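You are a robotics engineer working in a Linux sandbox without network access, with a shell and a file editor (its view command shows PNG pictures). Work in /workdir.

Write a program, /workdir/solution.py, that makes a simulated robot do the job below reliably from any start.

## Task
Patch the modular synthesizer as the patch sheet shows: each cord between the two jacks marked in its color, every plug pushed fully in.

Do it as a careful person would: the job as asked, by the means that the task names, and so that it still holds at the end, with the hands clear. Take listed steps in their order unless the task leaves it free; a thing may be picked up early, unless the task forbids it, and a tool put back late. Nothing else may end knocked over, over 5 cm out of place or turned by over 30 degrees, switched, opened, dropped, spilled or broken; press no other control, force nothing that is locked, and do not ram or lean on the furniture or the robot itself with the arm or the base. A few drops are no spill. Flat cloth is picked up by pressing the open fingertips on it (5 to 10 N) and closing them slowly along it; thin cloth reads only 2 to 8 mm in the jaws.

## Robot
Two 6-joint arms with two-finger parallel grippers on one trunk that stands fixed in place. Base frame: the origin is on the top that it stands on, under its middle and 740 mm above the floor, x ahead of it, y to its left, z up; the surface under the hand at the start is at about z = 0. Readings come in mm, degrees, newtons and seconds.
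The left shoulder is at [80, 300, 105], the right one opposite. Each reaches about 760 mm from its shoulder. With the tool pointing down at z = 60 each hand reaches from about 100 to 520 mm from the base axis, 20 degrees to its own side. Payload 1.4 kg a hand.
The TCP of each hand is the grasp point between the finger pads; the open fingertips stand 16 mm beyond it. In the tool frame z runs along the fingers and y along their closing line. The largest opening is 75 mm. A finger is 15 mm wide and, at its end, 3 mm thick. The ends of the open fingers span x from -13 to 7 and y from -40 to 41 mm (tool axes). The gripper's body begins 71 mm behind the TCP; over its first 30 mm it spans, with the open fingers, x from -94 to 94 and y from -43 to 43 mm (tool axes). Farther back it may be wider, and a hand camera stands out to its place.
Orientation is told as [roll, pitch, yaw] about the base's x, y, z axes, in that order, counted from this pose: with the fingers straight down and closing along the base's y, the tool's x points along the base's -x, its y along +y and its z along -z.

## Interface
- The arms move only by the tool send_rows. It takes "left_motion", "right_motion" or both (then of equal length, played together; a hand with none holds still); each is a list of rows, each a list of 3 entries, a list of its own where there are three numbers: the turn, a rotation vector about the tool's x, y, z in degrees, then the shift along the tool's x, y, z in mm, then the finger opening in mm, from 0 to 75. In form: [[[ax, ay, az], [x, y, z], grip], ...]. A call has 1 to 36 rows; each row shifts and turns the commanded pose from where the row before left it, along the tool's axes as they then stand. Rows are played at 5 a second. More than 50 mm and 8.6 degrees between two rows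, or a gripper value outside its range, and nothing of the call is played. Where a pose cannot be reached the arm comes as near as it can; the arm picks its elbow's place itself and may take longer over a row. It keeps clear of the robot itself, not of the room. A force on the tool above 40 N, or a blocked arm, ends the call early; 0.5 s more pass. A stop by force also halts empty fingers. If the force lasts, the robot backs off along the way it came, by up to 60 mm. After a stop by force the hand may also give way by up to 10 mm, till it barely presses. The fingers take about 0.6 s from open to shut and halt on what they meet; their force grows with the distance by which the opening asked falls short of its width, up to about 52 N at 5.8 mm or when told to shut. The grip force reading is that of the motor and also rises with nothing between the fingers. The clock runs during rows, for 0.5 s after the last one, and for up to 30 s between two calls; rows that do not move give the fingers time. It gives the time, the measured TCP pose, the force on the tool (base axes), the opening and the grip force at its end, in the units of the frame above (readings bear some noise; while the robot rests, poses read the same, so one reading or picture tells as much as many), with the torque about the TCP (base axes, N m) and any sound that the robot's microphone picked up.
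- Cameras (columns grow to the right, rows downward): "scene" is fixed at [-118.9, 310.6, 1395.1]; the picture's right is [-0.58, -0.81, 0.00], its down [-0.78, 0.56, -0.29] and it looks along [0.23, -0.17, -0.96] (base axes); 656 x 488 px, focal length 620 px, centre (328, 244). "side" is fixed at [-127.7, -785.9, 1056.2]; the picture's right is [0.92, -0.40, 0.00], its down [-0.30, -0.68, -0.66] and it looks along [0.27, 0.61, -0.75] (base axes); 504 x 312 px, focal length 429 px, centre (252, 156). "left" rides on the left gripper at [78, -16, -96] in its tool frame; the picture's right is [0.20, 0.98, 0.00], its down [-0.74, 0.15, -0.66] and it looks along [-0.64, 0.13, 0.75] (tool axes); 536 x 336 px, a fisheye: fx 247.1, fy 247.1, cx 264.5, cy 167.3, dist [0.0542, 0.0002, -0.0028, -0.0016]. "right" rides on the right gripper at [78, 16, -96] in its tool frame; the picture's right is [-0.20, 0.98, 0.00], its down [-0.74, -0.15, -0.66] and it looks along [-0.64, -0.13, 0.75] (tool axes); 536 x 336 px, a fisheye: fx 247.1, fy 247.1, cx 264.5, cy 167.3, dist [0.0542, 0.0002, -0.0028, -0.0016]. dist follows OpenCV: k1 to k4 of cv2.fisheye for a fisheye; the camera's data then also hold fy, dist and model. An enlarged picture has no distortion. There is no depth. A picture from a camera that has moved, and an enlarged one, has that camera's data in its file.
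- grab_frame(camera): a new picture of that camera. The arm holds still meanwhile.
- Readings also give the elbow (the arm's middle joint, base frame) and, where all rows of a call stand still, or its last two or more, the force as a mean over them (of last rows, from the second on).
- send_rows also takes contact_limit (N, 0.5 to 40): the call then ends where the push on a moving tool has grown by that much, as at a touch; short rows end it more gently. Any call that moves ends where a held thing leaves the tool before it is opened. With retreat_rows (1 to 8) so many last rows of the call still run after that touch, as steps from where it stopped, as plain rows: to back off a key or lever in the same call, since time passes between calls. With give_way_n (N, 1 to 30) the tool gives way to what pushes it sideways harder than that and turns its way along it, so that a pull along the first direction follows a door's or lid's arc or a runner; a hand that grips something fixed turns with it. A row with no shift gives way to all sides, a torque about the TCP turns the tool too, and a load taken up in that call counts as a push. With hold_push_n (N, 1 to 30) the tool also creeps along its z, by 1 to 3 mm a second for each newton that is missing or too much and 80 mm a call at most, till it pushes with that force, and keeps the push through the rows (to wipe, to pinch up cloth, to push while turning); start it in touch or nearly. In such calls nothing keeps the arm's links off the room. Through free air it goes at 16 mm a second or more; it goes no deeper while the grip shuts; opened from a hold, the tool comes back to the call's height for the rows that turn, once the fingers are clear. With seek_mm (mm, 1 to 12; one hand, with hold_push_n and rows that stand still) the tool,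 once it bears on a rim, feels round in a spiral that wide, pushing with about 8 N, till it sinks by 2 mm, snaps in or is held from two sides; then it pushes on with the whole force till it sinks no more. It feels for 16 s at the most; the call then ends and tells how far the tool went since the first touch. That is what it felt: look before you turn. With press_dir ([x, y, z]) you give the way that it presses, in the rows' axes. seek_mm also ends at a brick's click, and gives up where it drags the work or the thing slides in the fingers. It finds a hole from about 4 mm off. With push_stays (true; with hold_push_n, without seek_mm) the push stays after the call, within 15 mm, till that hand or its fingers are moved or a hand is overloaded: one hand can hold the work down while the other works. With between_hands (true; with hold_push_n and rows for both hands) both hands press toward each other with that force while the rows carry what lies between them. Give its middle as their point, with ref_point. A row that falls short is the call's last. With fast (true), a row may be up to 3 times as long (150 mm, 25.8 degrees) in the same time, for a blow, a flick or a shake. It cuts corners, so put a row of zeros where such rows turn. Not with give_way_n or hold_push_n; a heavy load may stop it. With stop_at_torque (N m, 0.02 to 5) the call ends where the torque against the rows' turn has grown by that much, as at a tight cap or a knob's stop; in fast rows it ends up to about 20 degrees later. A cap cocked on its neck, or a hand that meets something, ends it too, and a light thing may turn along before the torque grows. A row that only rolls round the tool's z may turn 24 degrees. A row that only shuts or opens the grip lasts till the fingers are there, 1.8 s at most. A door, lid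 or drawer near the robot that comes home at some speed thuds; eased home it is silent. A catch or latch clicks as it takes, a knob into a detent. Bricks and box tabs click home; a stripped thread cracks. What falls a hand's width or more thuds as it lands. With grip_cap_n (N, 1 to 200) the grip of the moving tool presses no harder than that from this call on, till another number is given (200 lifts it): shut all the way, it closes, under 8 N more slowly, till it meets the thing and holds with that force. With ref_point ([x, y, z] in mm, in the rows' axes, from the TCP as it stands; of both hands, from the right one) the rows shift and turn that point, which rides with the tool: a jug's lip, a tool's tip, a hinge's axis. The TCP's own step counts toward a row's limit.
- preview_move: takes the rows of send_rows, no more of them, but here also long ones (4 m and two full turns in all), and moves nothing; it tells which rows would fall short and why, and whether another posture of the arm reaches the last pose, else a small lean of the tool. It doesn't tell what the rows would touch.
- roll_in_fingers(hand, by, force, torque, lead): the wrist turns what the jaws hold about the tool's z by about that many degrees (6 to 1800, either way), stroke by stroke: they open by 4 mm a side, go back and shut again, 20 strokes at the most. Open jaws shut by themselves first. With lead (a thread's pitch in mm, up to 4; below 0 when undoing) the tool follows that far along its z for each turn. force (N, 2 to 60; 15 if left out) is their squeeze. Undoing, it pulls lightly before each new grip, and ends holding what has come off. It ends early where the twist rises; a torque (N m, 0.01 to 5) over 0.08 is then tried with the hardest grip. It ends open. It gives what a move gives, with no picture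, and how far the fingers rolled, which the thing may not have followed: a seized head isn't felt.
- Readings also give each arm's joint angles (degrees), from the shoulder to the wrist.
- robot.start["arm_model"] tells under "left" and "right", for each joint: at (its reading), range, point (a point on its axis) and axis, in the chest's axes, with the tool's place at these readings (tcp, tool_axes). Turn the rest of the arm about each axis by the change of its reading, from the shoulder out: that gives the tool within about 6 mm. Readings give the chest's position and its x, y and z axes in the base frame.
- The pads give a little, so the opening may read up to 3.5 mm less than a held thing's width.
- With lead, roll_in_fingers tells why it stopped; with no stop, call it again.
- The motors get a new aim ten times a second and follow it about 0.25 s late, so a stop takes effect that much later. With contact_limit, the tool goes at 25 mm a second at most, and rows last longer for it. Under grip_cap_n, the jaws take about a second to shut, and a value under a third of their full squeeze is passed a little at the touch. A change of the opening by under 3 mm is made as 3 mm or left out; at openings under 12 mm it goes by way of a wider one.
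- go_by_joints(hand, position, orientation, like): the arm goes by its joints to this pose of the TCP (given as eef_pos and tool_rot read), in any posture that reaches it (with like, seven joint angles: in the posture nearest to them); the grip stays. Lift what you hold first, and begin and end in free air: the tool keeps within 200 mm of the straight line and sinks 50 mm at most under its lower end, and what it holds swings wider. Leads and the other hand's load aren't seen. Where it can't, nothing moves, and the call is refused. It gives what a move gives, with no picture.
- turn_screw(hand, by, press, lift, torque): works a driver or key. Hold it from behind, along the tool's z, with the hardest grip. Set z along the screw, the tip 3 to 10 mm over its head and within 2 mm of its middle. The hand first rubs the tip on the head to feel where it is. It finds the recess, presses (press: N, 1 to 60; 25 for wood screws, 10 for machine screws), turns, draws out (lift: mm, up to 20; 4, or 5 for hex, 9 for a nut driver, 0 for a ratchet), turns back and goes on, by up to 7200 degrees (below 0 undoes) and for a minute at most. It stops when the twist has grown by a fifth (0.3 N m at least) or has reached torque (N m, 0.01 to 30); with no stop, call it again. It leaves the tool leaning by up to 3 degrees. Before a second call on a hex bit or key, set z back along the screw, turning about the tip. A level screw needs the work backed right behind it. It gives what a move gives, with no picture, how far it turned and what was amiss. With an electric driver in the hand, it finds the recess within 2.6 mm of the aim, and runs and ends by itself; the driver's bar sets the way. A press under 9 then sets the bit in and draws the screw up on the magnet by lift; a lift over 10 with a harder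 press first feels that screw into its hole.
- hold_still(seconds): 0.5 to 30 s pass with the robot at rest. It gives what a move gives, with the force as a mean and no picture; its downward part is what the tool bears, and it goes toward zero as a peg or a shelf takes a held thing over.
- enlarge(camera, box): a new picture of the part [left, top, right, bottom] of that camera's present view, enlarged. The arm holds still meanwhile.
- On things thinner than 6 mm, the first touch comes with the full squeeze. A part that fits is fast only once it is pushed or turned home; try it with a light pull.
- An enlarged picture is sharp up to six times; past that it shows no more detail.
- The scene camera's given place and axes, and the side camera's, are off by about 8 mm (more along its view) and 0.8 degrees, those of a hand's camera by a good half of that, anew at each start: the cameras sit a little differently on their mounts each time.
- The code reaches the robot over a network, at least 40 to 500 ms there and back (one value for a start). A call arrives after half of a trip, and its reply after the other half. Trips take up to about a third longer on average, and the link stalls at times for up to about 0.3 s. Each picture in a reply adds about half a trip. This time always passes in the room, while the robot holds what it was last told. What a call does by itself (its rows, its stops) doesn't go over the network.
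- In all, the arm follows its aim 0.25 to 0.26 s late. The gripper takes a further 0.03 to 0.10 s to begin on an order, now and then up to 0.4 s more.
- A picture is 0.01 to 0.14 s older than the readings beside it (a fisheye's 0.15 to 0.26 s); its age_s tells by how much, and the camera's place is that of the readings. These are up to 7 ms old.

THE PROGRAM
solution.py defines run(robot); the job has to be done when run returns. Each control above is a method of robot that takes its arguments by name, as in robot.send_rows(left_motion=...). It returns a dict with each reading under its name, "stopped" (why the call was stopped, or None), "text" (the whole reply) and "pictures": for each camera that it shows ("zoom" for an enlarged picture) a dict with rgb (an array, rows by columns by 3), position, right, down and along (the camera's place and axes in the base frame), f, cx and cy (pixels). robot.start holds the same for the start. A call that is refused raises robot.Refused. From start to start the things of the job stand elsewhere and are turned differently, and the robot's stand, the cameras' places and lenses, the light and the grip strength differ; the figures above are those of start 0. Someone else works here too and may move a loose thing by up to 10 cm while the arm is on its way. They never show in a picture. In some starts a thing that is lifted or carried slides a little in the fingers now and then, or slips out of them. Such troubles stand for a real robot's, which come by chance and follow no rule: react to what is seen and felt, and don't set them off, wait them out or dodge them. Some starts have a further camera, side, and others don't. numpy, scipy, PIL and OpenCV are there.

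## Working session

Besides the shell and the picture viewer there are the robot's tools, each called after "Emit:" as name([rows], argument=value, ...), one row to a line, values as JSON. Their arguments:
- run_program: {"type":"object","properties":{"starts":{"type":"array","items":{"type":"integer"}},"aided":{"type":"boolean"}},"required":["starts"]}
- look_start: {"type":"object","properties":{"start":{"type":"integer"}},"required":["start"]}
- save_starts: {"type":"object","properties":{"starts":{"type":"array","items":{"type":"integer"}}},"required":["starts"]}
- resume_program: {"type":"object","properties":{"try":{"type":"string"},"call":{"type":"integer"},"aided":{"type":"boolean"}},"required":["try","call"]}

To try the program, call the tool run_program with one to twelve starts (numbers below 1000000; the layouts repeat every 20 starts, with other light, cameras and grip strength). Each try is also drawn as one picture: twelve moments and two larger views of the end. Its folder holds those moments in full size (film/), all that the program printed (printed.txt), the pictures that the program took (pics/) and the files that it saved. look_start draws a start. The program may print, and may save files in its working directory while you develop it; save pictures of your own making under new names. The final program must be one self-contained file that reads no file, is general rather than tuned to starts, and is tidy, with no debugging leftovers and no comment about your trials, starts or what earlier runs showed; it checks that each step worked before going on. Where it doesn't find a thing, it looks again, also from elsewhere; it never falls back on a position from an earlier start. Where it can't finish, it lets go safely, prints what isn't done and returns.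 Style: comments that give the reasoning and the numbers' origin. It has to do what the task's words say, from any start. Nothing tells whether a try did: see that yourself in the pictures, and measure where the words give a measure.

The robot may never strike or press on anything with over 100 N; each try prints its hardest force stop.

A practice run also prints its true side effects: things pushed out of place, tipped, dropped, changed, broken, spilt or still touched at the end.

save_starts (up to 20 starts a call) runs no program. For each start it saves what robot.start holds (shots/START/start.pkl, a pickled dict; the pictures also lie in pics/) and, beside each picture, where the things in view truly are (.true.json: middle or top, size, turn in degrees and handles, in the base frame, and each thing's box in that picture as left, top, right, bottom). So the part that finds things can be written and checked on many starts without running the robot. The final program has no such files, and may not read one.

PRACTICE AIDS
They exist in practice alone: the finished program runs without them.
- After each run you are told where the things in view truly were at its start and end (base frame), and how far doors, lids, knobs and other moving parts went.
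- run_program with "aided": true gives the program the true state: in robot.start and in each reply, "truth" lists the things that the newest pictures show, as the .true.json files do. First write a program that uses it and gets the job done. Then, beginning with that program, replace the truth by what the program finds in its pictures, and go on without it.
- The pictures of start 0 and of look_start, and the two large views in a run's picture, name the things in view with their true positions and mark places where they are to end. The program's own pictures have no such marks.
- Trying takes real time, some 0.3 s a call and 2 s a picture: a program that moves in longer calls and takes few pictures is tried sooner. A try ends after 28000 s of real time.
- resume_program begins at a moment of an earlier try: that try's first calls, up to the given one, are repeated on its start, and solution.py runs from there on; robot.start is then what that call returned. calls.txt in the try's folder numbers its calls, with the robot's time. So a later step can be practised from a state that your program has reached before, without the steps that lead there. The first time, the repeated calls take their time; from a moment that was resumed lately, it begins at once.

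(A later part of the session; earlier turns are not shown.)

```bash
cd /workdir; cat m/f_plan.py m/e_arm.py
```

```text
# --------------------------------------------------------------------------------- the planning

PINCH = np.array([-3.0, 0, 9])  # where in the tool the pads hold a barrel that lies on the mat
DEEP_PINCH = np.array([-3.0, 0, 6])  # and where they can hold one that stands in a jack
UPRIGHT = 67.0  # the angle from the tool's x to a plug that has been swung upright
SWING_LEAN = 90 - UPRIGHT  # so the tool leans this much while it holds a plug vertical
PARKED = np.array([-105.0, 10, 80, 75, 90, 0])  # outward, out of the fixed camera's way
SLACK = 280.0  # of a cord's 370 mm, what is left to span when it has risen over the case
HELD_LEVEL, HELD_UPRIGHT = (Plug('', PINCH, heading(0, angle)) for angle in (22, UPRIGHT))
FINGER_SHAPE = [  # z in the tool, the two edges' x, thickness
    (16, -6, 5, 3), (4, -17, 7, 5), (-10, -30, 9, 7), (-28, -50, 10, 13), (-46, -94, 10, 19)]


def tool_axes(azimuth, lean, roll=0.0):
    """The tool with its x (camera side) toward the azimuth, the fingers leaning that way."""
    x, z = heading(azimuth, lean), heading(azimuth, lean - 90)
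    return turn(roll * heading(azimuth)) @ np.stack([x, np.cross(z, x), z], 1)


def angle_in_fingers(held):
    return np.degrees(np.arctan2(held.way[2], held.way[0]))


def gripper_points(hand, opening):
    """Points all over the gripper in the tool's frame: 8 on the fingertips first, 8 on the camera last."""
    levels = np.concatenate([np.linspace(a, b, 3)[:2] for a, b in zip(FINGER_SHAPE, FINGER_SHAPE[1:])]
                            + [FINGER_SHAPE[-1:]])
    fingers = [[x, side * (opening / 2 + thick), z] for z, back, front, thick in levels
               for x in np.linspace(back, front, 4 if z > -10 else 7) for side in (-1, 1)]
    body = list(itertools.product(np.linspace(-96, 10, 7), (-43, 0, 43), (-65, -100)))
    camera = hand.mount_p + [13, 0, -15] + 12 * np.array(list(itertools.product((-1, 1), repeat=3)))
    return np.vstack([fingers, body, camera])


def shortfall(value, wanted):
    return max(wanted - value, 0.0)


def cord_needed(plug, point):
    """To span from a plug to a point, as seen from above."""
    return norm((plug.at(PLUG_END) - point)[:2])


@dataclass
class Choice:
    """One way to do a step: the poses that have to be reached, the first being the working one."""
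    cost: float
    poses: list
    opening: float = 2 * BARREL_RADIUS
    aside: np.ndarray = None  # how far the hand stands off the plug's middle to clear a wall
    push_at: np.ndarray = None  # a point of the tool that pushes down in the second pose


def cost_of(choice):
    return np.inf if choice is None else choice.cost


class Planner:
    """Chooses how a hand takes, swings, inserts or lays down a plug among the things there are."""

    def __init__(self, panel, hands, sheet):
        self.panel, self.hands, self.sheet = panel, hands, sheet
        self.standing = {}  # jack: the plug in it, home or not
        self.loose, self.views = [], []

    def lying(self, colour):
        return [plug for plug in self.loose if plug.colour == colour]

    def floor_under(self, points):
        on = self.panel.local(points)
        on_mat = to_box(on[..., :2], [MAT_FRONT, -MAT_HALF_WIDTH], [MAT_BACK, MAT_HALF_WIDTH]) < 0
        return MAT_TOP * on_mat

    def clearance(self, points, but=None):
        """The least distance of points from the synthesizer, the sheet and the standing plugs."""
        gaps = [self.panel.distance(points)]
        gaps += [to_segment(points, *plug.at([0, PLUG_END])) - BARREL_RADIUS
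                 for jack, plug in self.standing.items() if jack != but]
        along, up = unit(self.sheet[0] - self.sheet[7]), unit(self.sheet[8] - self.sheet[0])
        on_sheet = (points - self.sheet[:8].mean(0)) @ np.array([along, up, np.cross(along, up)]).T
        gaps.append(to_box(on_sheet, [-220, -130, -5], [220, 210, 5]))
        return np.min(gaps)

    def own_clearance(self, hand, q, opening):
        """The gripper's distance from its own upper arm, the arms' feet and the mast."""
        p, R, joints, _ = hand.chain.forward(q)
        points = p + gripper_points(hand, opening) @ R.T
        gaps = [to_segment(points, joints[1], joints[2]) - 35,
                to_segment(points, 0 * UP, 900 * UP) - 40]
        for foot in (other.chain.points[0] * [1, 1, 0] for other in self.hands):
            gaps.append(to_segment(points, foot, foot + 105 * UP) - 50)
        return np.min(gaps)

    def cheapest(self, hand, choices):
        """The best choice within reach.

        It costs to be near a joint's end or the robot itself, or stretched out, where the arm's
        errors are least known.
        """
        best = None
        for choice in sorted(choices, key=lambda c: c.cost):
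            if best and choice.cost >= best.cost:
                break
            try:
                joints = [hand.joints_for(*pose, 3) for pose in choice.poses]
            except Unreachable:
                continue
            choice.cost += shortfall(min(map(hand.room, joints)), 10)
            choice.cost += 0.3 * shortfall(joints[0][2], 60)
            if choice.push_at is not None:  # the command for a push lies far beyond the pose
                joints.append(hand.pushing(joints[1], choice.push_at, -28 * UP))
            gaps = [self.own_clearance(hand, q, choice.opening) for q in joints]
            choice.cost += 0.5 * shortfall(min(gaps), 45)
            if min(gaps) > 5 and choice.cost < cost_of(best):
                # The elbow is folded 3 degrees more, as friction's lead may do.
                tightest = joints[np.argmin(gaps)] + [0, 0, 3, 0, 0, 0]
                if min(gaps) > 55 or not hand.meets_itself(tightest):
                    best = choice
        return best

    def viewpoints(self, hand):
        """Joints from which the hand camera sees much of the panel, each unlike those before."""
        foot, found = hand.chain.points[0], []
        for x, y, twist, lean in itertools.product((0, 35, 70), range(-140, 141, 35),
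                                                   (-50, -25, 0, 25, 50), (0, -12, -24)):
            p = self.panel.world([x, y, 95])
            R = tool_axes(180 + 0.7 * azimuth_of(p - foot) + twist, lean)
            eye, marks = hand.eye_at(p, R), self.panel.world(Panel.MARKS)
            count = (eye.sees(marks, 35) & (norm(marks - eye.p) < 290)).sum()
            try:
                q = hand.joints_for(p, R, 10)
            except Unreachable:
                continue
            if count >= 18 and q[2] > 45 and self.own_clearance(hand, q, 30) > 55:
                found.append((count, q))
        left, chosen = [q for _, q in sorted(found, key=lambda pair: -pair[0])], []
        while left and len(chosen) < 10:
            chosen.append(left.pop(0))
            # The last joint's errors turn the camera only a little, so its spread counts less.
            left.sort(key=lambda q: -norm((q - chosen) * [1, 1, 1, 1, 1, 0.4]).min())
        return chosen

    def _grip_at(self, hand, plug, R, opening, others):
        """The choice of having the pads on this plug's barrel; None if they hit something.

        Beside a wall the hand stands off the middle, so that one finger slides down the wall and
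        wedges the plug away from it.
        """
        p = plug.middle - R @ PINCH
        shape = gripper_points(hand, opening)
        points = p + shape @ R.T
        on_panel = self.panel.beside(plug.middle) < 0
        floor = PANEL_TOP + 1 if on_panel else self.floor_under(plug.middle)
        floor = min(floor, plug.middle[2] - BARREL_RADIUS + 1)  # if both are seen too low
        lift = max(floor - points[:8, 2].min(), 0)
        if lift > 5 or points[shape[:, 2] < -40, 2].min() + lift < floor + 12:
            return None
        p, points = p + lift * UP, points + lift * UP
        away = unit(R[:, 1] * [1, 1, 0])
        away *= np.sign(np.diff(self.panel.distance(plug.middle + np.outer([-1, 1], away))))
        for aside in (0,) if on_panel else (0, 3, 6, 9):
            gap = self.clearance(points[points[:, 2] > floor + 6 * on_panel - 1] + aside * away)
            if gap > (0 if on_panel or aside == 9 else 3):
                break
        else:
            return None
        nudge = min([to_segment(points, *other.at([0, PLUG_END])).min() for other in others
                     if norm(other.middle - plug.middle) > 10], default=99) - BARREL_RADIUS
        cost = (2 * shortfall(gap, 10) + 3 * aside + shortfall(nudge, 4) + 2 * max(lift - 1.5, 0)
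                + (28 - opening) / 2)
        p = p + aside * away
        return Choice(cost, [(p, R), (p + 25 * UP, R)], opening, aside * away)

    def grasp(self, hand, plug, backward=False):
        """How to take a plug: camera side toward its tip, or toward its cord if backward.

        The more the fingers lean toward the tip, the less the plug has to be swung. Beside a wall
        the hand is set askew, so that its body clears; the closing pads turn the plug into line.
        """
        steep = abs(plug.way[2]) > 0.9  # then it can be taken from any side
        liked = -SWING_LEAN if steep else 0 if backward else 24
        skews = range(0, 360, 20) if steep else (0, -15, 15)
        rolls = (0,) if steep or self.panel.distance(plug.middle) > 60 else (0, -10, 10, -20, 20, -30, 30)
        choices = []
        for skew, lean, roll, opening in itertools.product(
                skews, (24, 16, 8, 0, -12, -24), rolls, (28, 22)):
            way = turn(skew * UP) @ plug.way
            R = tool_axes(azimuth_of(way) + 180 * backward, lean, roll)
            R = turn(np.degrees(np.cross(R[:, 1], -way * (R[:, 1] @ way)))) @ R
            choice = self._grip_at(hand, plug, R, opening, self.loose)
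            if choice and (steep or opening - 14 > 0.6 * abs(skew)):
                choice.cost += 0.4 * abs(lean - liked) + 0.25 * abs(roll) + 2 * (skew != 0)
                choices.append(choice)
        return self.cheapest(hand, choices)

    def swing(self, hand, held, other_end):
        """Where to swing a plug upright: poses along the arc, then one clear of the wall.

        The tip goes down behind the back wall and stays there while the hand comes up over it.
        A plug that meets the wall too flat would jam there, so the tool leans more at first.
        """
        angle, reach, choices = angle_in_fingers(held), norm((held.at(0) - PINCH)[::2]), []
        for y, slant, lean in itertools.product(range(-168, 169, 21), (0, -10, 10, -20, 20),
                                                (SWING_LEAN, 30, 37)):
            azimuth = azimuth_of(-self.panel.R[:, 0]) + slant
            tip, R = self.panel.world([BACK_WALL + 2, y, -25]), tool_axes(azimuth, -lean)
            first, poses = (tip - R @ held.at(0), R), []
            dip = np.degrees(np.arcsin(unit(R @ (PINCH - held.at(0)))[2]))
            # The tip should slide up the wall early, where friction then helps it turn, and down
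            # at the end, which presses the plug deeper between the pads. The plug also creeps
            # back in them by about 5 mm, so the arc goes on past the vertical.
            for t, rise in ((0.3, 3), (0.62, 3), (1, 1)):
                R = tool_axes(azimuth, -lean + t * (lean - SWING_LEAN))
                pinch = tip + rise * UP - reach * heading(azimuth, -dip - t * (94.5 - dip))
                poses.append((pinch - R @ PINCH, R))
            points = first[0] + gripper_points(hand, 14) @ first[1].T
            # Cords arch about 50 mm over their plugs, and the camera should stay out of them.
            arches = [norm(points[-8:].mean(0) - self.panel.world(JACKS[jack] + [25, 0, 70]))
                      for jack in self.standing]
            cost = (0.15 * abs(slant) + 0.1 * shortfall(min(arches, default=99), 90)
                    + 0.1 * shortfall(200, norm((tip - other_end)[:2]))
                    + 0.6 * shortfall(angle + lean, 52) + 0.05 * lean)
            if self.clearance(points) > 6:
                clear = poses[-1][0] - 16 * heading(azimuth) + 4 * UP, R
                choices.append(Choice(cost, [first, *poses, clear]))
        return self.cheapest(hand, choices)

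    def insertion(self, hand, held, jack, opening=26):
        """How to hold a plug vertical over a jack: poses with the tip at its mouth, in and over."""
        hole, choices = self.panel.world(JACKS[jack]), []
        for slant in range(-90, 91, 10):
            R = tool_axes(azimuth_of(-self.panel.R[:, 0]) + slant, angle_in_fingers(held) - 90)
            R = turn(np.degrees(np.cross(R @ held.way, -UP))) @ R
            poses = [(hole + height * UP - R @ held.at(0), R) for height in (0, -COLLAR, 18)]
            gap = self.clearance(poses[1][0] + gripper_points(hand, opening) @ R.T, jack)
            if gap > 1:
                choices.append(Choice(0.08 * abs(slant) + shortfall(gap, 8), poses,
                                      push_at=held.at(0)))
        return self.cheapest(hand, choices)

    def laying(self, hand, held, spot):
        """How to lay a held plug down as the spot shows, as nearly level as the tool allows."""
        angle = angle_in_fingers(held)
        backward = abs(angle) > 90
        lean = np.clip(wrapped(angle + 180 * backward), -25, 20)
        choices = []
        for ease, roll in itertools.product((0, 10), (0, -8, 8, -18, 18)):
            R = tool_axes(azimuth_of(spot.way) + 180 * backward, lean - ease, roll)
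            droop = max(-(R @ held.way)[2] * MIDDLE + SHAFT_RADIUS - BARREL_RADIUS, 0)
            place = Plug(spot.colour, spot.middle + droop * UP, spot.way)
            choice = self._grip_at(hand, place, R, 26, [])
            if choice:
                choice.cost += 0.2 * abs(roll) + 0.3 * ease
                choices.append(choice)
        return self.cheapest(hand, choices)

    def spots(self, plug, ends):
        """(cost, plug) for free places on the mat whence the cord reaches these points."""
        places = [(x, side * y) for x in (10, 60, 110, 160) for y in range(240, 420, 20)
                  for side in (-1, 1)] + [(x, y) for x in (190, 205) for y in range(-240, 241, 30)]
        others = [other for other in self.loose if norm(other.middle - plug.middle) > 1]
        cords = [np.max([tint_of(view, c) for c in COLOURS if c != plug.colour], 0)
                 for view in self.views]
        found = []
        for (x, y), slant in itertools.product(places, range(-120, 121, 20)):
            spot = Plug(plug.colour, self.panel.world([x, y, MAT_TOP + BARREL_RADIUS - PANEL_TOP]),
                        self.panel.R @ heading(180 + slant))
            line = spot.at(np.arange(0, PLUG_END + 25, 3))
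            gap = min([to_segment(line, *other.at([0, PLUG_END])).min() for other in others],
                      default=99)
            if gap < 27 or self.panel.beside(line).min() < 10 or \
                    self.panel.local(line[:25])[:, 0].max() > MAT_BACK - 22:
                continue
            covered = max(((view.sample(image, line[None]) > 0.15) & view.sees(line)).sum()
< truncated lines 275-293 >
...      hidden = shortfall(self.panel.distance(np.linspace(point, eye, 40)).min(), 7)
            p = eye - R @ hand.mount_p
            if self.clearance(p + gripper_points(hand, 30) @ R.T) > 55:
                choices.append(Choice(3 * hidden + 0.1 * abs(aside - slant) + 0.3 * abs(tip - lean),
                                      [(p, R)]))
        return self.cheapest(hand, choices)
# ------------------------------------------------------------------------------------- the arms

JOINTS = [0, 1, 3, 4, 5, 6]  # the third of the seven readings is a dummy
# N m per radian, from the force readings against the lag behind the command.
STIFFNESS = np.array([80.0, 80, 80, 10, 10, 10])


class Chain:
    """An arm's joints as its readings have them."""

    SQUARE = np.array([0.0, 0, 90, 0, 90, 0])

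    def __init__(self, start, side):
        model, chest = start['arm_model'][side], np.array(start['chest position'])
        self.home, self.range = np.array(model['at'])[JOINTS], np.array(model['range'])[JOINTS]
        self.range[2, 0] = 28  # the elbow is straight at 14 degrees; nearer, it loses control
        self.points = np.array(model['point'])[JOINTS] + chest
        self.axes = unit(np.array(model['axis'])[JOINTS])
        self.tcp = np.array(model['tcp']) + chest
        self.tool = Rotation.from_matrix(np.array(model['tool_axes']).T).as_matrix()
        # The links, taken in the posture with the upper arm upright and all the rest level.
        tcp, self.level_tool, points, axes = self.forward(self.SQUARE)
        wrist = np.r_[points[4, :2], points[5, 2]]  # where the last two axes meet
        self.to_wrist = (wrist - tcp) @ self.level_tool
        self.links = np.diff(np.vstack([points[:4], wrist]), axis=0) @ [1, 0, 1j]
        self.senses = np.round(axes[range(6), [2, 1, 1, 1, 2, 0]])

    def forward(self, q):
        """The tool's place and axes, and each joint's place and axis."""
        R, t, points, axes = np.eye(3), np.zeros(3), [], []
        for axis, point, angle in zip(self.axes, self.points, q - self.home):
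            points.append(R @ point + t)
            axes.append(R @ axis)
            R = R @ turn(axis * angle)
            t = points[-1] - R @ point
        return R @ self.tcp + t, R @ self.tool, np.array(points), np.array(axes)

    def inverse(self, p, R):
        """Joint angles for a pose, with the elbow up; the joints' ranges are not heeded."""
        wrist = p + R @ self.to_wrist - self.points[0]
        swing = azimuth_of(wrist)
        pitch, side, roll = Rotation.from_matrix(
            turn(-swing * UP) @ R @ self.level_tool.T).as_euler('YZX', True)
        # In the arm's upright plane, points are complex numbers: ahead and up.
        foot, upper, fore, last = self.links
        span = norm(wrist[:2]) + 1j * wrist[2] - foot - last * np.exp(-1j * np.radians(pitch))
        cosine = (abs(span) ** 2 + abs(upper) ** 2 - abs(fore) ** 2) / (2 * abs(span * upper))
        elbow = abs(upper) * span / abs(span) * np.exp(1j * np.arccos(np.clip(cosine, -1, 1)))
        first, second = np.angle([upper / elbow, fore / (span - elbow)], deg=True)
        q = self.SQUARE + self.senses * [swing, first, second - first, wrapped(pitch - second),
                                         side, roll]
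        P, Q, points, axes = self.forward(q)  # one step more for the model's rounded figures
        J = np.vstack([np.cross(axes, P - points).T, 200 * axes.T])
        error = np.r_[p - P, 200 * cv2.Rodrigues(R @ Q.T)[0].ravel()]
        return q + np.degrees(np.linalg.solve(J.T @ J + np.eye(6), J.T @ error)).clip(-1, 1)

    def weight(self, q):
        """Roughly the torque (N m) with which each joint bears the links beyond it."""
        P, R, points, axes = self.forward(q)
        middles = np.array([points[1:3].mean(0), points[2:4].mean(0), points[4], points[5],
                            P - R @ [46, 0, 95]])
        kilos = np.triu(np.tile([1.3, 1.0, 0.5, 0.4, 0.7], (6, 1)), -1)
        levers = np.cross(axes[:, None], points[:, None] - middles)[..., 2]
        return 9.8e-3 * (kilos * levers).sum(1)


class Hand:
    """An arm that knows where its tool truly is, and moves it there in spite of friction.

    Its errors are a vector that is fitted to where the hand camera finds itself over the panel.
    """

    # Each joint's offset, sag (per N m) and backlash; the camera's shift and turn on its mount;
    # the base's shift and tilt in the world. Means and spreads are from fits to many views.
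    OFFSET, SAG, BACKLASH = slice(0, 6), slice(6, 12), slice(12, 18)
    MOUNT_SHIFT, MOUNT_TURN = slice(18, 21), slice(21, 24)
    BASE_SHIFT, BASE_TILT = slice(24, 27), slice(27, 29)
    MEAN = np.r_[np.zeros(6), 0, .06, .06, .3, .35, 0, -.15, -.07, -.03, -.03, -.07, -.04,
                 np.zeros(11)]
    SPREAD = np.r_[1, 1, 1, 2.5, 2, 3, .001, .04, .08, .15, .2, .001, [.04] * 6,
                   3, 3, 7, .4, .4, .4, 12, 12, 8, .25, .25]

    def __init__(self, robot, side):
        self.robot, self.side, self.chain = robot, side, Chain(robot.start, side)
        self.errors, self.heard = self.MEAN.copy(), ''
        self.sightings, self.trusted = [], 0  # of the panel, and how many are sure to be right
        self.q, self.way = self.chain.home, np.zeros(6)  # way: where each joint is in its backlash
        # How far the command has to lead each joint to move it, upward and downward.
        self.friction = np.outer([1, -1], [.35, .9, .8, .7, .65, .6])
        self._read(robot.start)
        self.lens = View(robot.start['pictures'][side])
        self.mount_p, self.mount_R = (self.lens.p - self.p) @ self.R, self.R.T @ self.lens.R
        self.opening = min(self.width, 75.0)
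        self.anchor()

    def _read(self, reply):
        def reading(name):
            return np.array(reply[f'{self.side}_{name}'], float)

        self.reply, self.width = reply, float(reading('gripper_width'))
        self.p, self.force = reading('eef_pos'), reading('contact_force')
        self.heard += ' '.join(re.findall('heard:(.*)', reply['text']))
        self.R = Rotation.from_euler('xyz', reading('tool_rot'), True).as_matrix() @ TOOL_DOWN
        q = self.chain.inverse(self.p, self.R)  # finer than the joint angles are told
        self.way = np.clip(self.way + (q - self.q) / 0.15, -1, 1)
        self.q = q

    def anchor(self):
        """Make the commanded pose, from which the rows count, a known one: the present."""
        self.aim_q, self.aim = self.q, (self.p, self.R)
        angles = Rotation.from_matrix(self.R @ TOOL_DOWN).as_euler('xyz', True)
        try:
            self._read(self.robot.go_by_joints(
                hand=self.side, position=self.p.tolist(), orientation=angles.tolist(),
                like=np.insert(self.q, 2, 0).tolist()))
        except self.robot.Refused:
            pass  # after a stop the command rests within millimetres of the tool anyway

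    # ---- where the tool and the camera truly are

    def _true(self, q, way, weight, errors):
        q = q + errors[self.OFFSET] + errors[self.SAG] * weight + errors[self.BACKLASH] * way
        p, R = self.chain.forward(q)[:2]
        tilt, foot = turn(np.r_[errors[self.BASE_TILT], 0]), self.chain.points[0]
        return tilt @ (p - foot) + foot + errors[self.BASE_SHIFT], tilt @ R

    def _eye(self, p, R, errors):
        return (p + R @ (self.mount_p + self.mount_R @ errors[self.MOUNT_SHIFT]),
                R @ self.mount_R @ turn(errors[self.MOUNT_TURN]))

    def pose(self, q=None):
        """The tool's true pose, now or at other joint readings."""
        q = self.q if q is None else q
        return self._true(q, self.way, self.chain.weight(q), self.errors)

    def _placed(self, picture):
        view = View(picture)
        p, R = self._eye(*self.pose(), self.errors)
        return view.placed(p, R @ (self.R @ self.mount_R).T @ view.R)

    def eye_at(self, p, R):
        """The hand camera as it will stand with the tool at this pose."""
        return self.lens.placed(*self._eye(p, R, self.errors))

    def look(self):
        return self._placed(self.robot.grab_frame(camera=self.side)['pictures'][self.side])

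    def look_at(self, point, radius):
        """An enlarged view of so many mm round a point."""
        box = self.eye_at(*self.pose()).box_round(point, radius, True)
        return self._placed(self.robot.enlarge(camera=self.side, box=box)['pictures']['zoom'])

    def take_bearings(self, panel):
        """Find the camera's place from the panel and learn from it; False if it wasn't seen."""
        view = self.look()
        found = len(self.sightings) >= 3 and panel.locate(view, False) or panel.locate(view, True)
        # Once the arm is known, a surprise of a centimetre means that labels were mistaken.
        if not found or len(self.sightings) >= 6 and norm(found.p - view.p) > 10:
            return False
        self.sightings.append((self.q, self.way, self.chain.weight(self.q), found.p, found.R))

        def misfit(z):
            errors, rows = self.MEAN + z * self.SPREAD, []
            for q, way, weight, p, R in self.sightings:
                P, Q = self._eye(*self._true(q, way, weight, errors), errors)
                rows.append(np.r_[(P - p) / 0.4, cv2.Rodrigues(Q @ R.T)[0].ravel() / 0.002])
            rows[-1] = 4 * rows[-1]  # the next move is made here, so this view has to fit best
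            return np.concatenate([z] + rows)

        z = least_squares(misfit, (self.errors - self.MEAN) / self.SPREAD, max_nfev=4).x
        self.errors = self.MEAN + z * self.SPREAD
        return True

    def joints_for(self, p, R, margin=2.0):
        """Joint readings that put the tool truly at this pose."""
        tilt, foot = turn(np.r_[self.errors[self.BASE_TILT], 0]), self.chain.points[0]
        q = self.chain.inverse((p - foot - self.errors[self.BASE_SHIFT]) @ tilt + foot, tilt.T @ R)
        q = q - self.errors[self.OFFSET]
        q = q - self.errors[self.SAG] * self.chain.weight(q)
        if self.room(q) < margin:
            raise Unreachable('out of reach')
        return q

    def room(self, q):
        """Degrees left to the nearest end of a joint's range."""
        return np.minimum(q - self.chain.range[:, 0], self.chain.range[:, 1] - q).min()

    def meets_itself(self, q):
        """Whether the robot would hold back from this joint command to keep clear of itself."""
        over = np.r_[q[0], 30, 80, 60, q[4:]]  # an open posture from which to come down
        rows, (p, R) = [], self.aim
        for stop in [*np.linspace(self.aim_q, over, 6)[1:], q]:
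            P, Q = self.chain.forward(stop)[:2]
            rows.append([turn_vector(R.T @ Q).tolist(), ((P - p) @ R).tolist(), 26])
            p, R = P, Q
        text = self.robot.preview_move(**{f'{self.side}_motion': rows})['text']
        return f'row {len(rows)}' in text

    # ---- moving

    def rows_to(self, path):
        """Rows through these joint commands, each within 40 mm and 8 degrees."""
        rows, (p, R) = [], self.aim
        for q in path:
            P, Q = self.chain.forward(np.clip(q, *(self.chain.range + [0.7, -0.7]).T))[:2]
            spin = turn_vector(R.T @ Q)
            n = int(max(norm(P - p) / 40, norm(spin) / 8)) + 1
            rows += [[(spin / n).tolist(), ((P - p) @ R @ turn(spin * k / n) / n).tolist(),
                      self.opening] for k in range(n)]
            p, R = P, Q
        return rows, (p, R)

    def command(self, path=(), opening=None, rest=2, **options):
        """Send joint commands as they are, then rest for some rows."""
        if opening is not None:
            self.opening = float(opening)
        rows, aim = self.rows_to(path)
        rows += [[[0, 0, 0], [0, 0, 0], self.opening]] * rest
        for k in range(0, len(rows), 36):
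            reply = self.robot.send_rows(**{f'{self.side}_motion': rows[k:k + 36]}, **options)
            self._read(reply)
            if reply['stopped'] or 'short' in reply['text']:
                self.anchor()
                raise Trouble(f"the {self.side} arm stopped ({reply['stopped'] or 'fell short'})")
        self.aim = aim
        if len(path):
            self.aim_q = path[-1]

    def has_heard(self, sound):
        """Whether this sound came since it was last asked for."""
        heard, self.heard = sound in self.heard, self.heard.replace(sound, '')
        return heard

    def follow(self, path, free=True, push=None, **options):
        """Go through joint readings, with the command ahead by each joint's friction.

        With push (a point of the tool and a force), it is also ahead by what that force takes.
        """
        backlash = self.errors[self.BACKLASH]
        commands, last = [], self.q + backlash * self.way
        for q in path:
            way = np.sign(q - last) * (np.abs(q - last) > 0.04)
            lead = np.select([way > 0, way < 0], self.friction,
                             np.clip(self.aim_q - self.q, *self.friction[::-1]))
            commands.append(q + lead - backlash * np.where(way == 0, self.way, way))
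            last = q
        if push:
            commands = [self.pushing(q, *push) for q in commands]
        self.command(commands, **options)
        if free:  # nothing was touched, so what is left of the lead is the friction here
            lag = np.clip(self.aim_q - self.q, -2.5, 2.5)
            self.friction = np.where([way > 0, way < 0], lag, self.friction)

    def swing(self, *stops, **options):
        """Go to joint readings one after another, all joints evenly."""
        path = [self.q]
        for q in stops:
            path += list(np.linspace(path[-1], q, int(np.abs(q - path[-1]).max() / 6) + 2)[1:])
        self.follow(path[1:], **options)

    def line_path(self, q, *poses, step=25):
        """Joint readings along straight lines from q through true poses."""
        path, (p, R) = [], self.pose(q)
        for P, Q in poses:
            spin = turn_vector(Q @ R.T)
            n = int(max(norm(P - p) / step, norm(spin) / 6)) + 1
            for t in np.arange(1, n + 1) / n:
                path.append(self.joints_for(p + t * (P - p), turn(t * spin) @ R, 1))
            p, R = P, Q
        return path

    def line(self, *poses, step=25, **options):
        self.follow(self.line_path(self.q, *poses, step=step), **options)

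    def settle(self, p, R, within=0.7):
        """Go to a pose in free air, and again while friction leaves the tool off it."""
        for _ in range(4):
            self.line((p, R))
            if norm((self.pose()[0] - p) * [1, 1, 0.4]) < within:
                return

    def pushing(self, q, point, force):
        """The command that makes the tool, held at q, push with this force at a point of it."""
        p, R, points, axes = self.chain.forward(q)
        torque = np.cross(axes, p + R @ point - points) @ force / 1000
        return q + np.degrees(torque / STIFFNESS)
```

```bash
cd /workdir; sed -n 300,470p m/g_job.py; cat var.py; cat dbg.py
```

```text
            p, plug = p + (seen.middle - plug.middle) * [1, 1, 0.5], seen
        self.closer, self.mistaken = [], []
        hand.settle(p + 2 * away + 12 * UP, R, 1.2)
        if norm(choice.aside) > 4:  # let the wall guide the finger down behind the plug
            p = p - 4 * away - 2 * UP
            hand.line((p + 14 * UP, R), step=4, free=False)
        for again in (True, False):
            hand.line((p - 2.5 * UP, R), step=7, free=False)  # the fingertips just touch down
            hand.command(opening=0, rest=8, grip_cap_n=LIGHT_GRIP)
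            self.held = Plug(plug.colour, PINCH, unit(plug.way @ R * [1, 0, 1]))
            self.glide(hand, p + 12 * away + 25 * UP, R, free=False)
            self.measure_held(hand, [5, 1, 1.5, 0.7, 3])
            if self.held.score < 0.12:
                raise Trouble(f'the {plug.colour} plug was not taken as it should be')
            off = (self.held.middle - PINCH) @ self.held.way
            if not again or abs(off) < 6:
                break
            # Held by one end of its barrel, it would turn out of the fingers when it is swung.
            p = p + 12 * away
            hand.line((p, R), step=7, free=False)
            hand.command(opening=24, rest=3)
            self.held, p, away = None, p + off * unit(plug.way * [1, 1, 0]), 0 * away

    def swing_upright(self, hand, other_end):
        """Turn the plug between the pads against the back wall, grip it firmly and measure it."""
        choice = self.plan.swing(hand, self.held, other_end)
        if choice is None:
            raise Trouble('the back wall is out of reach')
        (p, R), *arc, clear = choice.poses
        toward = unit(R[:, 0] * [1, 1, 0])
        if angle_in_fingers(self.held) < UPRIGHT - 6:
            self.travel(hand, p - 14 * toward + 32 * UP, R)
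            hand.line((p - 14 * toward, R), step=8, grip_cap_n=LIGHT_GRIP)
            hand.settle(p - 3 * toward, R, 1.5)
            # Turning the plug takes 1 to 4 N, and each newton bends the soft wrist by 5.5 mm.
            # So the push is found step by step, until the plug lies flat against the wall.
            force, (p, R) = 1.5, arc[-1]
            hand.line(*arc[:-1], step=5, free=False, push=(PINCH, force * toward))
            for _ in range(10):
                gap = (p - hand.pose()[0]) @ toward
                if gap < 2.5:
                    break
                goal = p - max(gap - 7, 0) * toward
                hand.line((goal, R), step=4, free=False, push=(PINCH, force * toward))
                force += np.clip(0.18 * (goal - hand.pose()[0]) @ toward, -0.7, min(0.7, 5.5 - force))
            # The wall now tells where the shaft is better than the camera can.
            P, Q = hand.pose()
            middle = P + Q @ PINCH - (self.held.middle - PINCH) @ self.held.way * UP
            middle += toward * (BACK_WALL + SHAFT_RADIUS - self.panel.local(middle)[0]) \
                / (toward @ self.panel.R[:, 0])
            if gap < 6:
                self.held = Plug(self.held.colour, middle, -UP).seen_from(P, Q)
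            hand.line(clear, free=False)
        else:
            self.travel(hand, *clear)
        hand.command(rest=4, grip_cap_n=FIRM_GRIP)
        self.glide(hand, clear[0] + 20 * UP, clear[1])  # here the plain mat is behind the plug
        self.held.way = unit(self.held.way * [1, 0, 1])
        self.measure_held(hand, [4, 1, 0.5, 0.7, 0.8], (15, 45, UPRIGHT, 90))

    def enter(self, hand, jack):
        """Set the upright plug into a jack as far as it goes without force; open the fingers."""
        choice = self.plan.insertion(hand, self.held, jack)
        if choice is None:
            raise Trouble(f'{jack_name(jack)} is out of reach')
        p, R = choice.poses[0]
        self.travel(hand, p + 16 * UP, R)
        if not hand.take_bearings(self.panel) and self.panel_has_moved():
            raise Missed('the synthesizer has moved')
        slid = drawn_back(self.look_at_held(hand), self.held) or 0
        if abs(slid) > 6:
            raise Missed('the plug has slid in the fingers')
        self.held.middle, p = self.held.at(MIDDLE + slid), p - slid * UP
        ahead, aside = unit(R[:, 0] * [1, 1, 0]), R[:, 1]
        if len(self.plan.standing) > 1:
            # Sweep cords away from the jack with the shaft, or the collar would clamp them.
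            circle = heading(azimuth_of(ahead) + np.arange(0, 361, 45))
            hand.line((p + 3 * UP, R), *[(p + 2.5 * UP + 17 * way, R) for way in circle],
                      (p + 5 * UP, R), step=15, free=False, rest=0)
        # The camera judges least well how far the tip is from it, so try that way first.
        for shift in (0, 2.5 * ahead, -2.5 * ahead, 2.5 * aside, -2.5 * aside, 5 * ahead,
                      -5 * ahead):
            hand.settle(p + shift + 4 * UP, R)
            hand.line((p + shift - 15 * UP, R), step=5, free=False)
            if hand.pose()[0][2] < p[2] - 6:
                self.push(hand, self.held.at(0), [4, 8, 11, 14])
                if hand.pose()[0][2] < p[2] - 9:
                    break
            hand.line((p + shift + 6 * UP, R), step=8, free=False)
        else:
            raise Missed(f'the plug did not enter {jack_name(jack)}')
        depth = min(p[2] - hand.pose()[0][2], COLLAR - RESTING)
        self.plan.standing[jack], self.held = self.plug_in(jack, self.held.colour, depth), None
        hand.command(opening=26, rest=4)
        if depth < 15:  # it went in aslant and jammed; gripped anew, it stands in line with the jack
            self.standing_proud(hand, jack)
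            self.push(hand, self.grip_standing(hand, jack, FIRM_GRIP).at(0), [4, 8, 11, 14])
            hand.command(opening=26, rest=4)
            self.standing_proud(hand, jack)

    @staticmethod
    def push(hand, tip, *stages):
        """Push a plug straight down by stages of forces, and ease off; True if it snapped in.

        A command that merely lies below the plug would bend the soft wrist and jam the shaft,
        so each joint is given the very torque of a vertical push.
        """
        hand.has_heard('snap')
        for forces in stages:
            try:
                hand.command([hand.pushing(hand.q, tip, -force * UP) for force in forces])
            except Trouble:  # the plug's jump into the jack can trip the arm's force stop
                return hand.has_heard('snap')
            snapped = hand.has_heard('snap')
            if snapped:
                hand.command([hand.pushing(hand.q, tip, -20 * UP)])
                break
        hand.command(np.linspace(hand.aim_q, hand.q, 4)[1:])
        return snapped

    def reach_standing(self, jack, hand=None):
        """Bring a hand's open fingers to both sides of a standing plug; returns the hand."""
        choice, hand = min(((self.plan.insertion(h, HELD_UPRIGHT, jack, 28), h)
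                            for h in ([hand] if hand else self.hands)), key=lambda c: cost_of(c[0]))
        if choice is None:
            raise Trouble(f'{jack_name(jack)} is out of reach')
        R = choice.poses[0][1]
        p, ahead = self.plan.standing[jack].middle - R @ DEEP_PINCH, unit(R[:, 0] * [1, 1, 0])
        # Coming down in front of the plug, the fingers brush its cord back and don't pinch it.
        self.travel(hand, p + 14 * ahead + 40 * UP, R, opening=28)
        if not hand.take_bearings(self.panel) and self.panel_has_moved():
            raise Trouble('the synthesizer has moved')
        self.standing_proud(hand, jack)
        hand.line((self.plan.standing[jack].middle - R @ DEEP_PINCH + 14 * ahead + 8 * UP, R),
                  step=12)
        return hand

    def grip_standing(self, hand, jack, force):
        """Close the open fingers deep on a plug that stands between them; returns how it is held.

        They close lightly first, since a cord that is caught beside the plug must not be crushed.
        """
        plug, R = self.plan.standing[jack], hand.pose()[1]
        R = turn(np.degrees(np.cross(R[:, 1], -UP * R[2, 1]))) @ R
        p, ahead = plug.middle - R @ DEEP_PINCH, unit(R[:, 0] * [1, 1, 0])
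        for again in (True, True, False):
            hand.settle(p, R, 1.0)
            hand.command(opening=0, rest=7, grip_cap_n=LIGHT_GRIP)
            if 11 < hand.width < 14.5:
                hand.command(rest=3, grip_cap_n=force)
                return plug.seen_from(*hand.pose())
            if hand.width < 3:
                self.forget(jack)
                break
            if again:  # out to the front and in again, with the fingers close to the barrel
                hand.command(opening=26, rest=3)
                hand.line((p + 20 * ahead + 8 * UP, R), step=10, free=False)
                hand.command(opening=19, rest=3)
        raise Trouble(f'the {plug.colour} plug in {jack_name(jack)} was not gripped')

    def push_home(self, hand, jack):
        """Grip the plug anew, so that nothing strains it sideways, push it home and check it."""
        tip = self.grip_standing(hand, jack, FULL_GRIP).at(0)
        snapped = self.push(hand, tip, [6, 12, 17, 21, 24, 26], [28], [30], [32], [33.5])
        self.let_go(hand, 35)
        hand.take_bearings(self.panel)
        proud = self.standing_proud(hand, jack)
        # A cord in front of the plug can mislead the camera by some millimetres, but hardly by 8.
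        if not (snapped if proud is None else proud < (8 if snapped else 1.5)):
            raise Trouble(f'the plug is not home in {jack_name(jack)}')
        self.plan.standing[jack] = self.plug_in(jack, self.plan.standing[jack].colour)
def VARIANT(s):
    seed=int(s.robot.start['pictures']['scene']['rgb'].sum())%1000
    OFF={}
    def tr(tag,c,pic=False):
        r=s.robot.grab_frame(camera='scene'); T=r.get('truth',[])
        out=[]
        for t in T:
            if t['name']==c+' patch plug': out.append('%s t%d y%d'%(s.panel.local(np.array(t['centre'])+OFF['o']).round().astype(int),t.get('tilt',-1),t.get('yaw',-1)))
            if t['name']==c+' patch cord': out.append('top%d'%t['top_z'])
        n=''
        if pic and 'side' in s.robot.start['pictures']:
            v=View(s.robot.start['pictures']['side']); n=save('side',s.robot.enlarge(camera='side',box=v.box_round(s.panel.world([40,0,70]),190,False))['pictures']['zoom']['rgb'])
        elif pic: n=save('top',s.scene_at(s.panel.world([60,30,40]),190).rgb)
        log('  T',tag,*out,n)
    def work():
        global CARRY_HEIGHT
        s.prepare(); s.survey()
        T=np.unique([t['centre'] for l in J['truth'] for t in l if t['name']=='yellow patch plug'],axis=0)
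        OFF['o']=np.mean([p.at(36) for p in s.plan.lying('yellow')],0)-T.mean(0); OFF['o'][2]=0
        L=s.hands[0]
        for c,rest,far,H in (('yellow',8,12,145),('green',0,4,120),('blue',9,14,120)):
          try:
            CARRY_HEIGHT=H if seed%2 else 265-H
            log('CORD',c,CARRY_HEIGHT)
            s.survey(); A,B=sorted(s.plan.lying(c),key=lambda p:s.panel.distance(p.middle))
            s.pick(L,A); tr('picked',c); s.swing_upright(L,B.at(72)); tr('swung',c); s.enter(L,rest); tr('in',c); s.let_go(L,35)
            s.survey(); tr('parked',c,1)
            if s.ends_missing(c): s.search(c)
            B=s.plan.lying(c)[0]; A=s.plan.standing[rest]
            s.pick(L,B); s.swing_upright(L,A.at(72)); tr('swung',c)
            if c=='yellow':
                s.rise(L)
                for j in (4,5,6,7):
                    ch=s.plan.insertion(L,s.held,j)
                    if ch is None: continue
                    p,R=ch.poses[0]
                    for h in(95,120,145):
                        s.glide(L,p+(h-61)*UP,R); tr('j%d h%d'%(j,h),c,h==120)
                        if h==145: log('   slid',drawn_back(s.look_at_held(L),s.held))
                    s.glide(L,p+34*UP,R)
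            s.carry_to(L,far,A,True); tr('in',c)
            s.survey(); tr('parked',c,1)
            while s.open_jacks(c):
                s.advance(c); s.survey(); tr('parked',c,1)
          except Exception as t:
            print(traceback.format_exc().replace('\n','//')[-200:]); s.recover()
        s.all_home()
    s.work=work

# ---------------- development only
import pickle,time,os,functools,traceback
np.set_printoptions(precision=1,suppress=True,linewidth=200)
LOGF=open('log.txt','w'); J={}; T0=time.time()
def log(*a):
    j=J.get('job'); t=max(h.reply['time'] for h in j.hands) if j else 0
    print('%4.0f'%t,*a,file=LOGF,flush=True)
def fp(p,loc=True):
    pan=J['job'].panel; m=pan.local(p.middle) if loc else p.middle; w=p.way@pan.R if loc else p.way
    if not loc: return '%s %.0f,%.0f a%.0f s%.2f'%(m.round().astype(int)[::2],m[1],wrapped(azimuth_of(w)),angle_in_fingers(p),p.score)
    return '%s%s az%.0f r%.0f'%(p.colour[0],m.round().astype(int),azimuth_of(w)%360,np.degrees(np.arcsin(w[2])))
N=[0]
def save(tag,im):
    N[0]+=1; cv2.imwrite('d%03d_%s.jpg'%(N[0],tag),im[...,::-1],[1,85]); return N[0]
def draw(v,ps):
    im=v.rgb.copy()
    for p in ps:
        for u in v.pixel(outline_points(v,p.middle[None],p.way[None])[0])[0]: cv2.circle(im,tuple(int(x*16) for x in np.clip(u,-99,999)),24 if len(ps)==1 else 10,(255,0,255),-1,cv2.LINE_AA,4)
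    return im
def wrap(cls,name,pre=None,post=None):
    f=getattr(cls,name) if cls else globals()[name]
    def g(*a,**k):
        if pre: pre(*a,**k)
        r=f(*a,**k)
        if post: post(r,*a,**k)
        return r
    setattr(cls,name,g) if cls else globals().__setitem__(name,g)
def az(h): return '%.0f'%(azimuth_of(h.pose()[1][:,0]@J['job'].panel.R)%360)
def hs(h): return '%s p%s f%s w%.1f'%(h.side[0],J['job'].panel.local(h.pose()[0]),h.force,h.width)
def keep(tag,**k):
    def plain(o):
        if isinstance(o,View): return dict(cls='View',**{a:(cv2.imencode('.jpg',b[...,::-1],[1,97])[1] if a=='rgb' else b) for a,b in o.__dict__.items() if a!='maps'})
        if isinstance(o,Plug): return dict(cls='Plug',**o.__dict__)
        if isinstance(o,Panel): return dict(cls='Panel',o=o.o,R=o.R)
        if isinstance(o,dict): return {a:plain(b) for a,b in o.items()}
        if isinstance(o,(list,tuple)): return [plain(b) for b in o]
        return o
    pickle.dump(plain(k),open('k%03d_%s.pkl'%(N[0],tag),'wb'))
class Spy:
    def __init__(s,r): s.r=r; s.truth={}
    def __getattr__(s,n):
        f=getattr(s.r,n)
        if n not in('send_rows','enlarge','go_by_joints','preview_move'): return f
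        def g(**k):
            r=f(**k); J[n]=J.get(n,0)+1
            if n=='send_rows' and (r['stopped'] or 'short' in r['text']): log('TEXT',[l for l in r['text'].split('\n') if 'short' in l or 'stop' in l])
            for x in re.findall('heard:(.*)',r['text']):
                if 'snap' not in x: log('   heard',x)
            if r.get('truth'): J.setdefault('truth',[]).append(r['truth']); J['truth']=J['truth'][-4:]
            return r
        return g
_init=Job.__init__
def _i(s,robot): _init(s,Spy(robot)); J['job']=s
Job.__init__=_i
wrap(Job,'calibrate',post=lambda r,s,h:h.side=='right' and log('cal',[len(h.sightings) for h in s.hands],s.panel.o))
def _sv(r,s):
    n=save('survey',np.vstack([np.hstack([draw(v,s.plan.loose) for v in s.plan.views[k:k+2]]) for k in(0,2)]))
    keep('survey',views=s.plan.views,panel=s.panel,truth=J.get('truth'),standing=s.plan.standing,loose=s.plan.loose)
    c=s.next_colour(); log('SURVEY',n,'%d/%d'%(len(s.plan.loose),12-len(s.plan.standing)),*[fp(p)+' z%.0f'%p.score for p in s.plan.loose if p.colour==c],'real %.0f'%(time.time()-T0))
wrap(Job,'survey',post=_sv)
def _fit(r,views,guess,side,spread,widths,tries=600,**k):
    if tries>200 and norm(guess.middle)>60:
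        n=save('fit',np.hstack([draw(v,[r]) for v in views])); keep('fit',views=views,guess=guess,fit=r)
        log('     fit',n,fp(r),'s%.2f'%r.score,[round(likeness(v,r)) for v in views])
wrap(None,'fit_plug',post=_fit)
_mh=Job.measure_held
def measure_held(s,h,*a):
    g=copy.copy(s.held); J['views']=None
    try: _mh(s,h,*a)
    finally:
        r=s.held; views=[J['lah']]; n=save('fit',np.hstack([draw(v,[r]) for v in views])); keep('held',views=views,guess=g,fit=r)
        log('     held',n,fp(r,False),'w%.1f'%h.width,'prior',g.middle[::2].round().astype(int),'a%.0f'%angle_in_fingers(g))
Job.measure_held=measure_held
wrap(Job,'look_at_held',post=lambda r,s,h:J.__setitem__('lah',r))
wrap(Job,'pick',pre=lambda s,h,p,b=False:log(' pick',h.side[0],'back' if b else ''),post=lambda r,s,h,p,b=False:log(' picked',hs(h)))
wrap(Job,'reach_standing',pre=lambda s,j,h=None:log(' reach',j))
wrap(Job,'pull_out',post=lambda r,s,h,j:log('   took',h.side[0],fp(s.held,False),'az',az(h),'w%.1f'%h.width))
def _ln(r,h,*poses,**k):
    if k.get('push') and abs(k['push'][1][2])<1e-6:
        p,R=poses[-1]; t=unit(k['push'][1]); norm(t)>.5 and log('  arc %.1f>%.0f'%(norm(k['push'][1]),J['job'].panel.local(h.pose()[0]+h.pose()[1]@PINCH)[0]-BACK_WALL))
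wrap(Hand,'line',post=_ln)
wrap(Job,'enter',pre=lambda s,h,j:log(' enter',j),post=lambda r,s,h,j:log('   in az',az(h)))
_push=Job.push
def push(h,tip,*f):
    n=J.get('send_rows'); r=_push(h,tip,*f); p,R=h.pose(); log('   pushed',f[-1][-1],'n%d'%(J['send_rows']-n),'%.1f'%(PANEL_TOP-(p+R@tip)[2]),'snap' if r else ''); return r
Job.push=staticmethod(push)
wrap(Job,'lay_down',pre=lambda s,h,p:log(' lay',h.side,fp(p)))
wrap(Job,'push_home',post=lambda r,s,h,j:log('   SEATED',j))
wrap(None,'drawn_back',post=lambda r,v,p:(log('   back',r,save('back',draw(v,[p]))),keep('back',views=[v],fit=p,r=r)))
def _si(r,s,view,c):
    if view.p[2]<900: log('  close',save('search',draw(view,[p for p in r if p.score>-6])),*[fp(p)+' z%.0f'%p.score for p in r if p.score>-6]); keep('search',views=[view],panel=s.panel,truth=J.get('truth'),colour=c)
wrap(Job,'sightings',post=_si)
wrap(Job,'forget',pre=lambda s,j:s.held is None and log('  GONE',j))
wrap(Panel,'follow',post=lambda r,s,v:r and log('  PANEL MOVED',s.o))
Missed.__init__=lambda s,m:(Exception.__init__(s,m),log('   missed:',m))[0]
wrap(Hand,'take_bearings',post=lambda r,s,p:r or log('   no bearings'))
wrap(Hand,'settle',post=lambda r,s,p,R,w=0.7:w<=1 and log('   settle',s.pose()[0]-p))
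wrap(Job,'inspect',pre=lambda s,j:log(' inspect',j))
wrap(Job,'draw_out',pre=lambda s,c:log(' DRAW OUT',c))
_print=print
def print(*a,**k):
    if 'file' in k: _print(*a,**k)
    else:
        s=J['job']; log('!!',*a,save('trouble',s.scene_at(s.panel.world([60,0,0]),230).rgb))
def run(robot):
    try: s=Job(robot); VARIANT(s); s.work(); s.leave()
    except Exception: log('CRASH',traceback.format_exc().replace('\n',' // ')[-500:])
    s=J['job']; save('end',s.scene_at(s.panel.world([60,0,0]),200).rgb); log('END seated',len(s.seated),'previews',J.get('preview_move'),'real %.0f'%(time.time()-T0))
```

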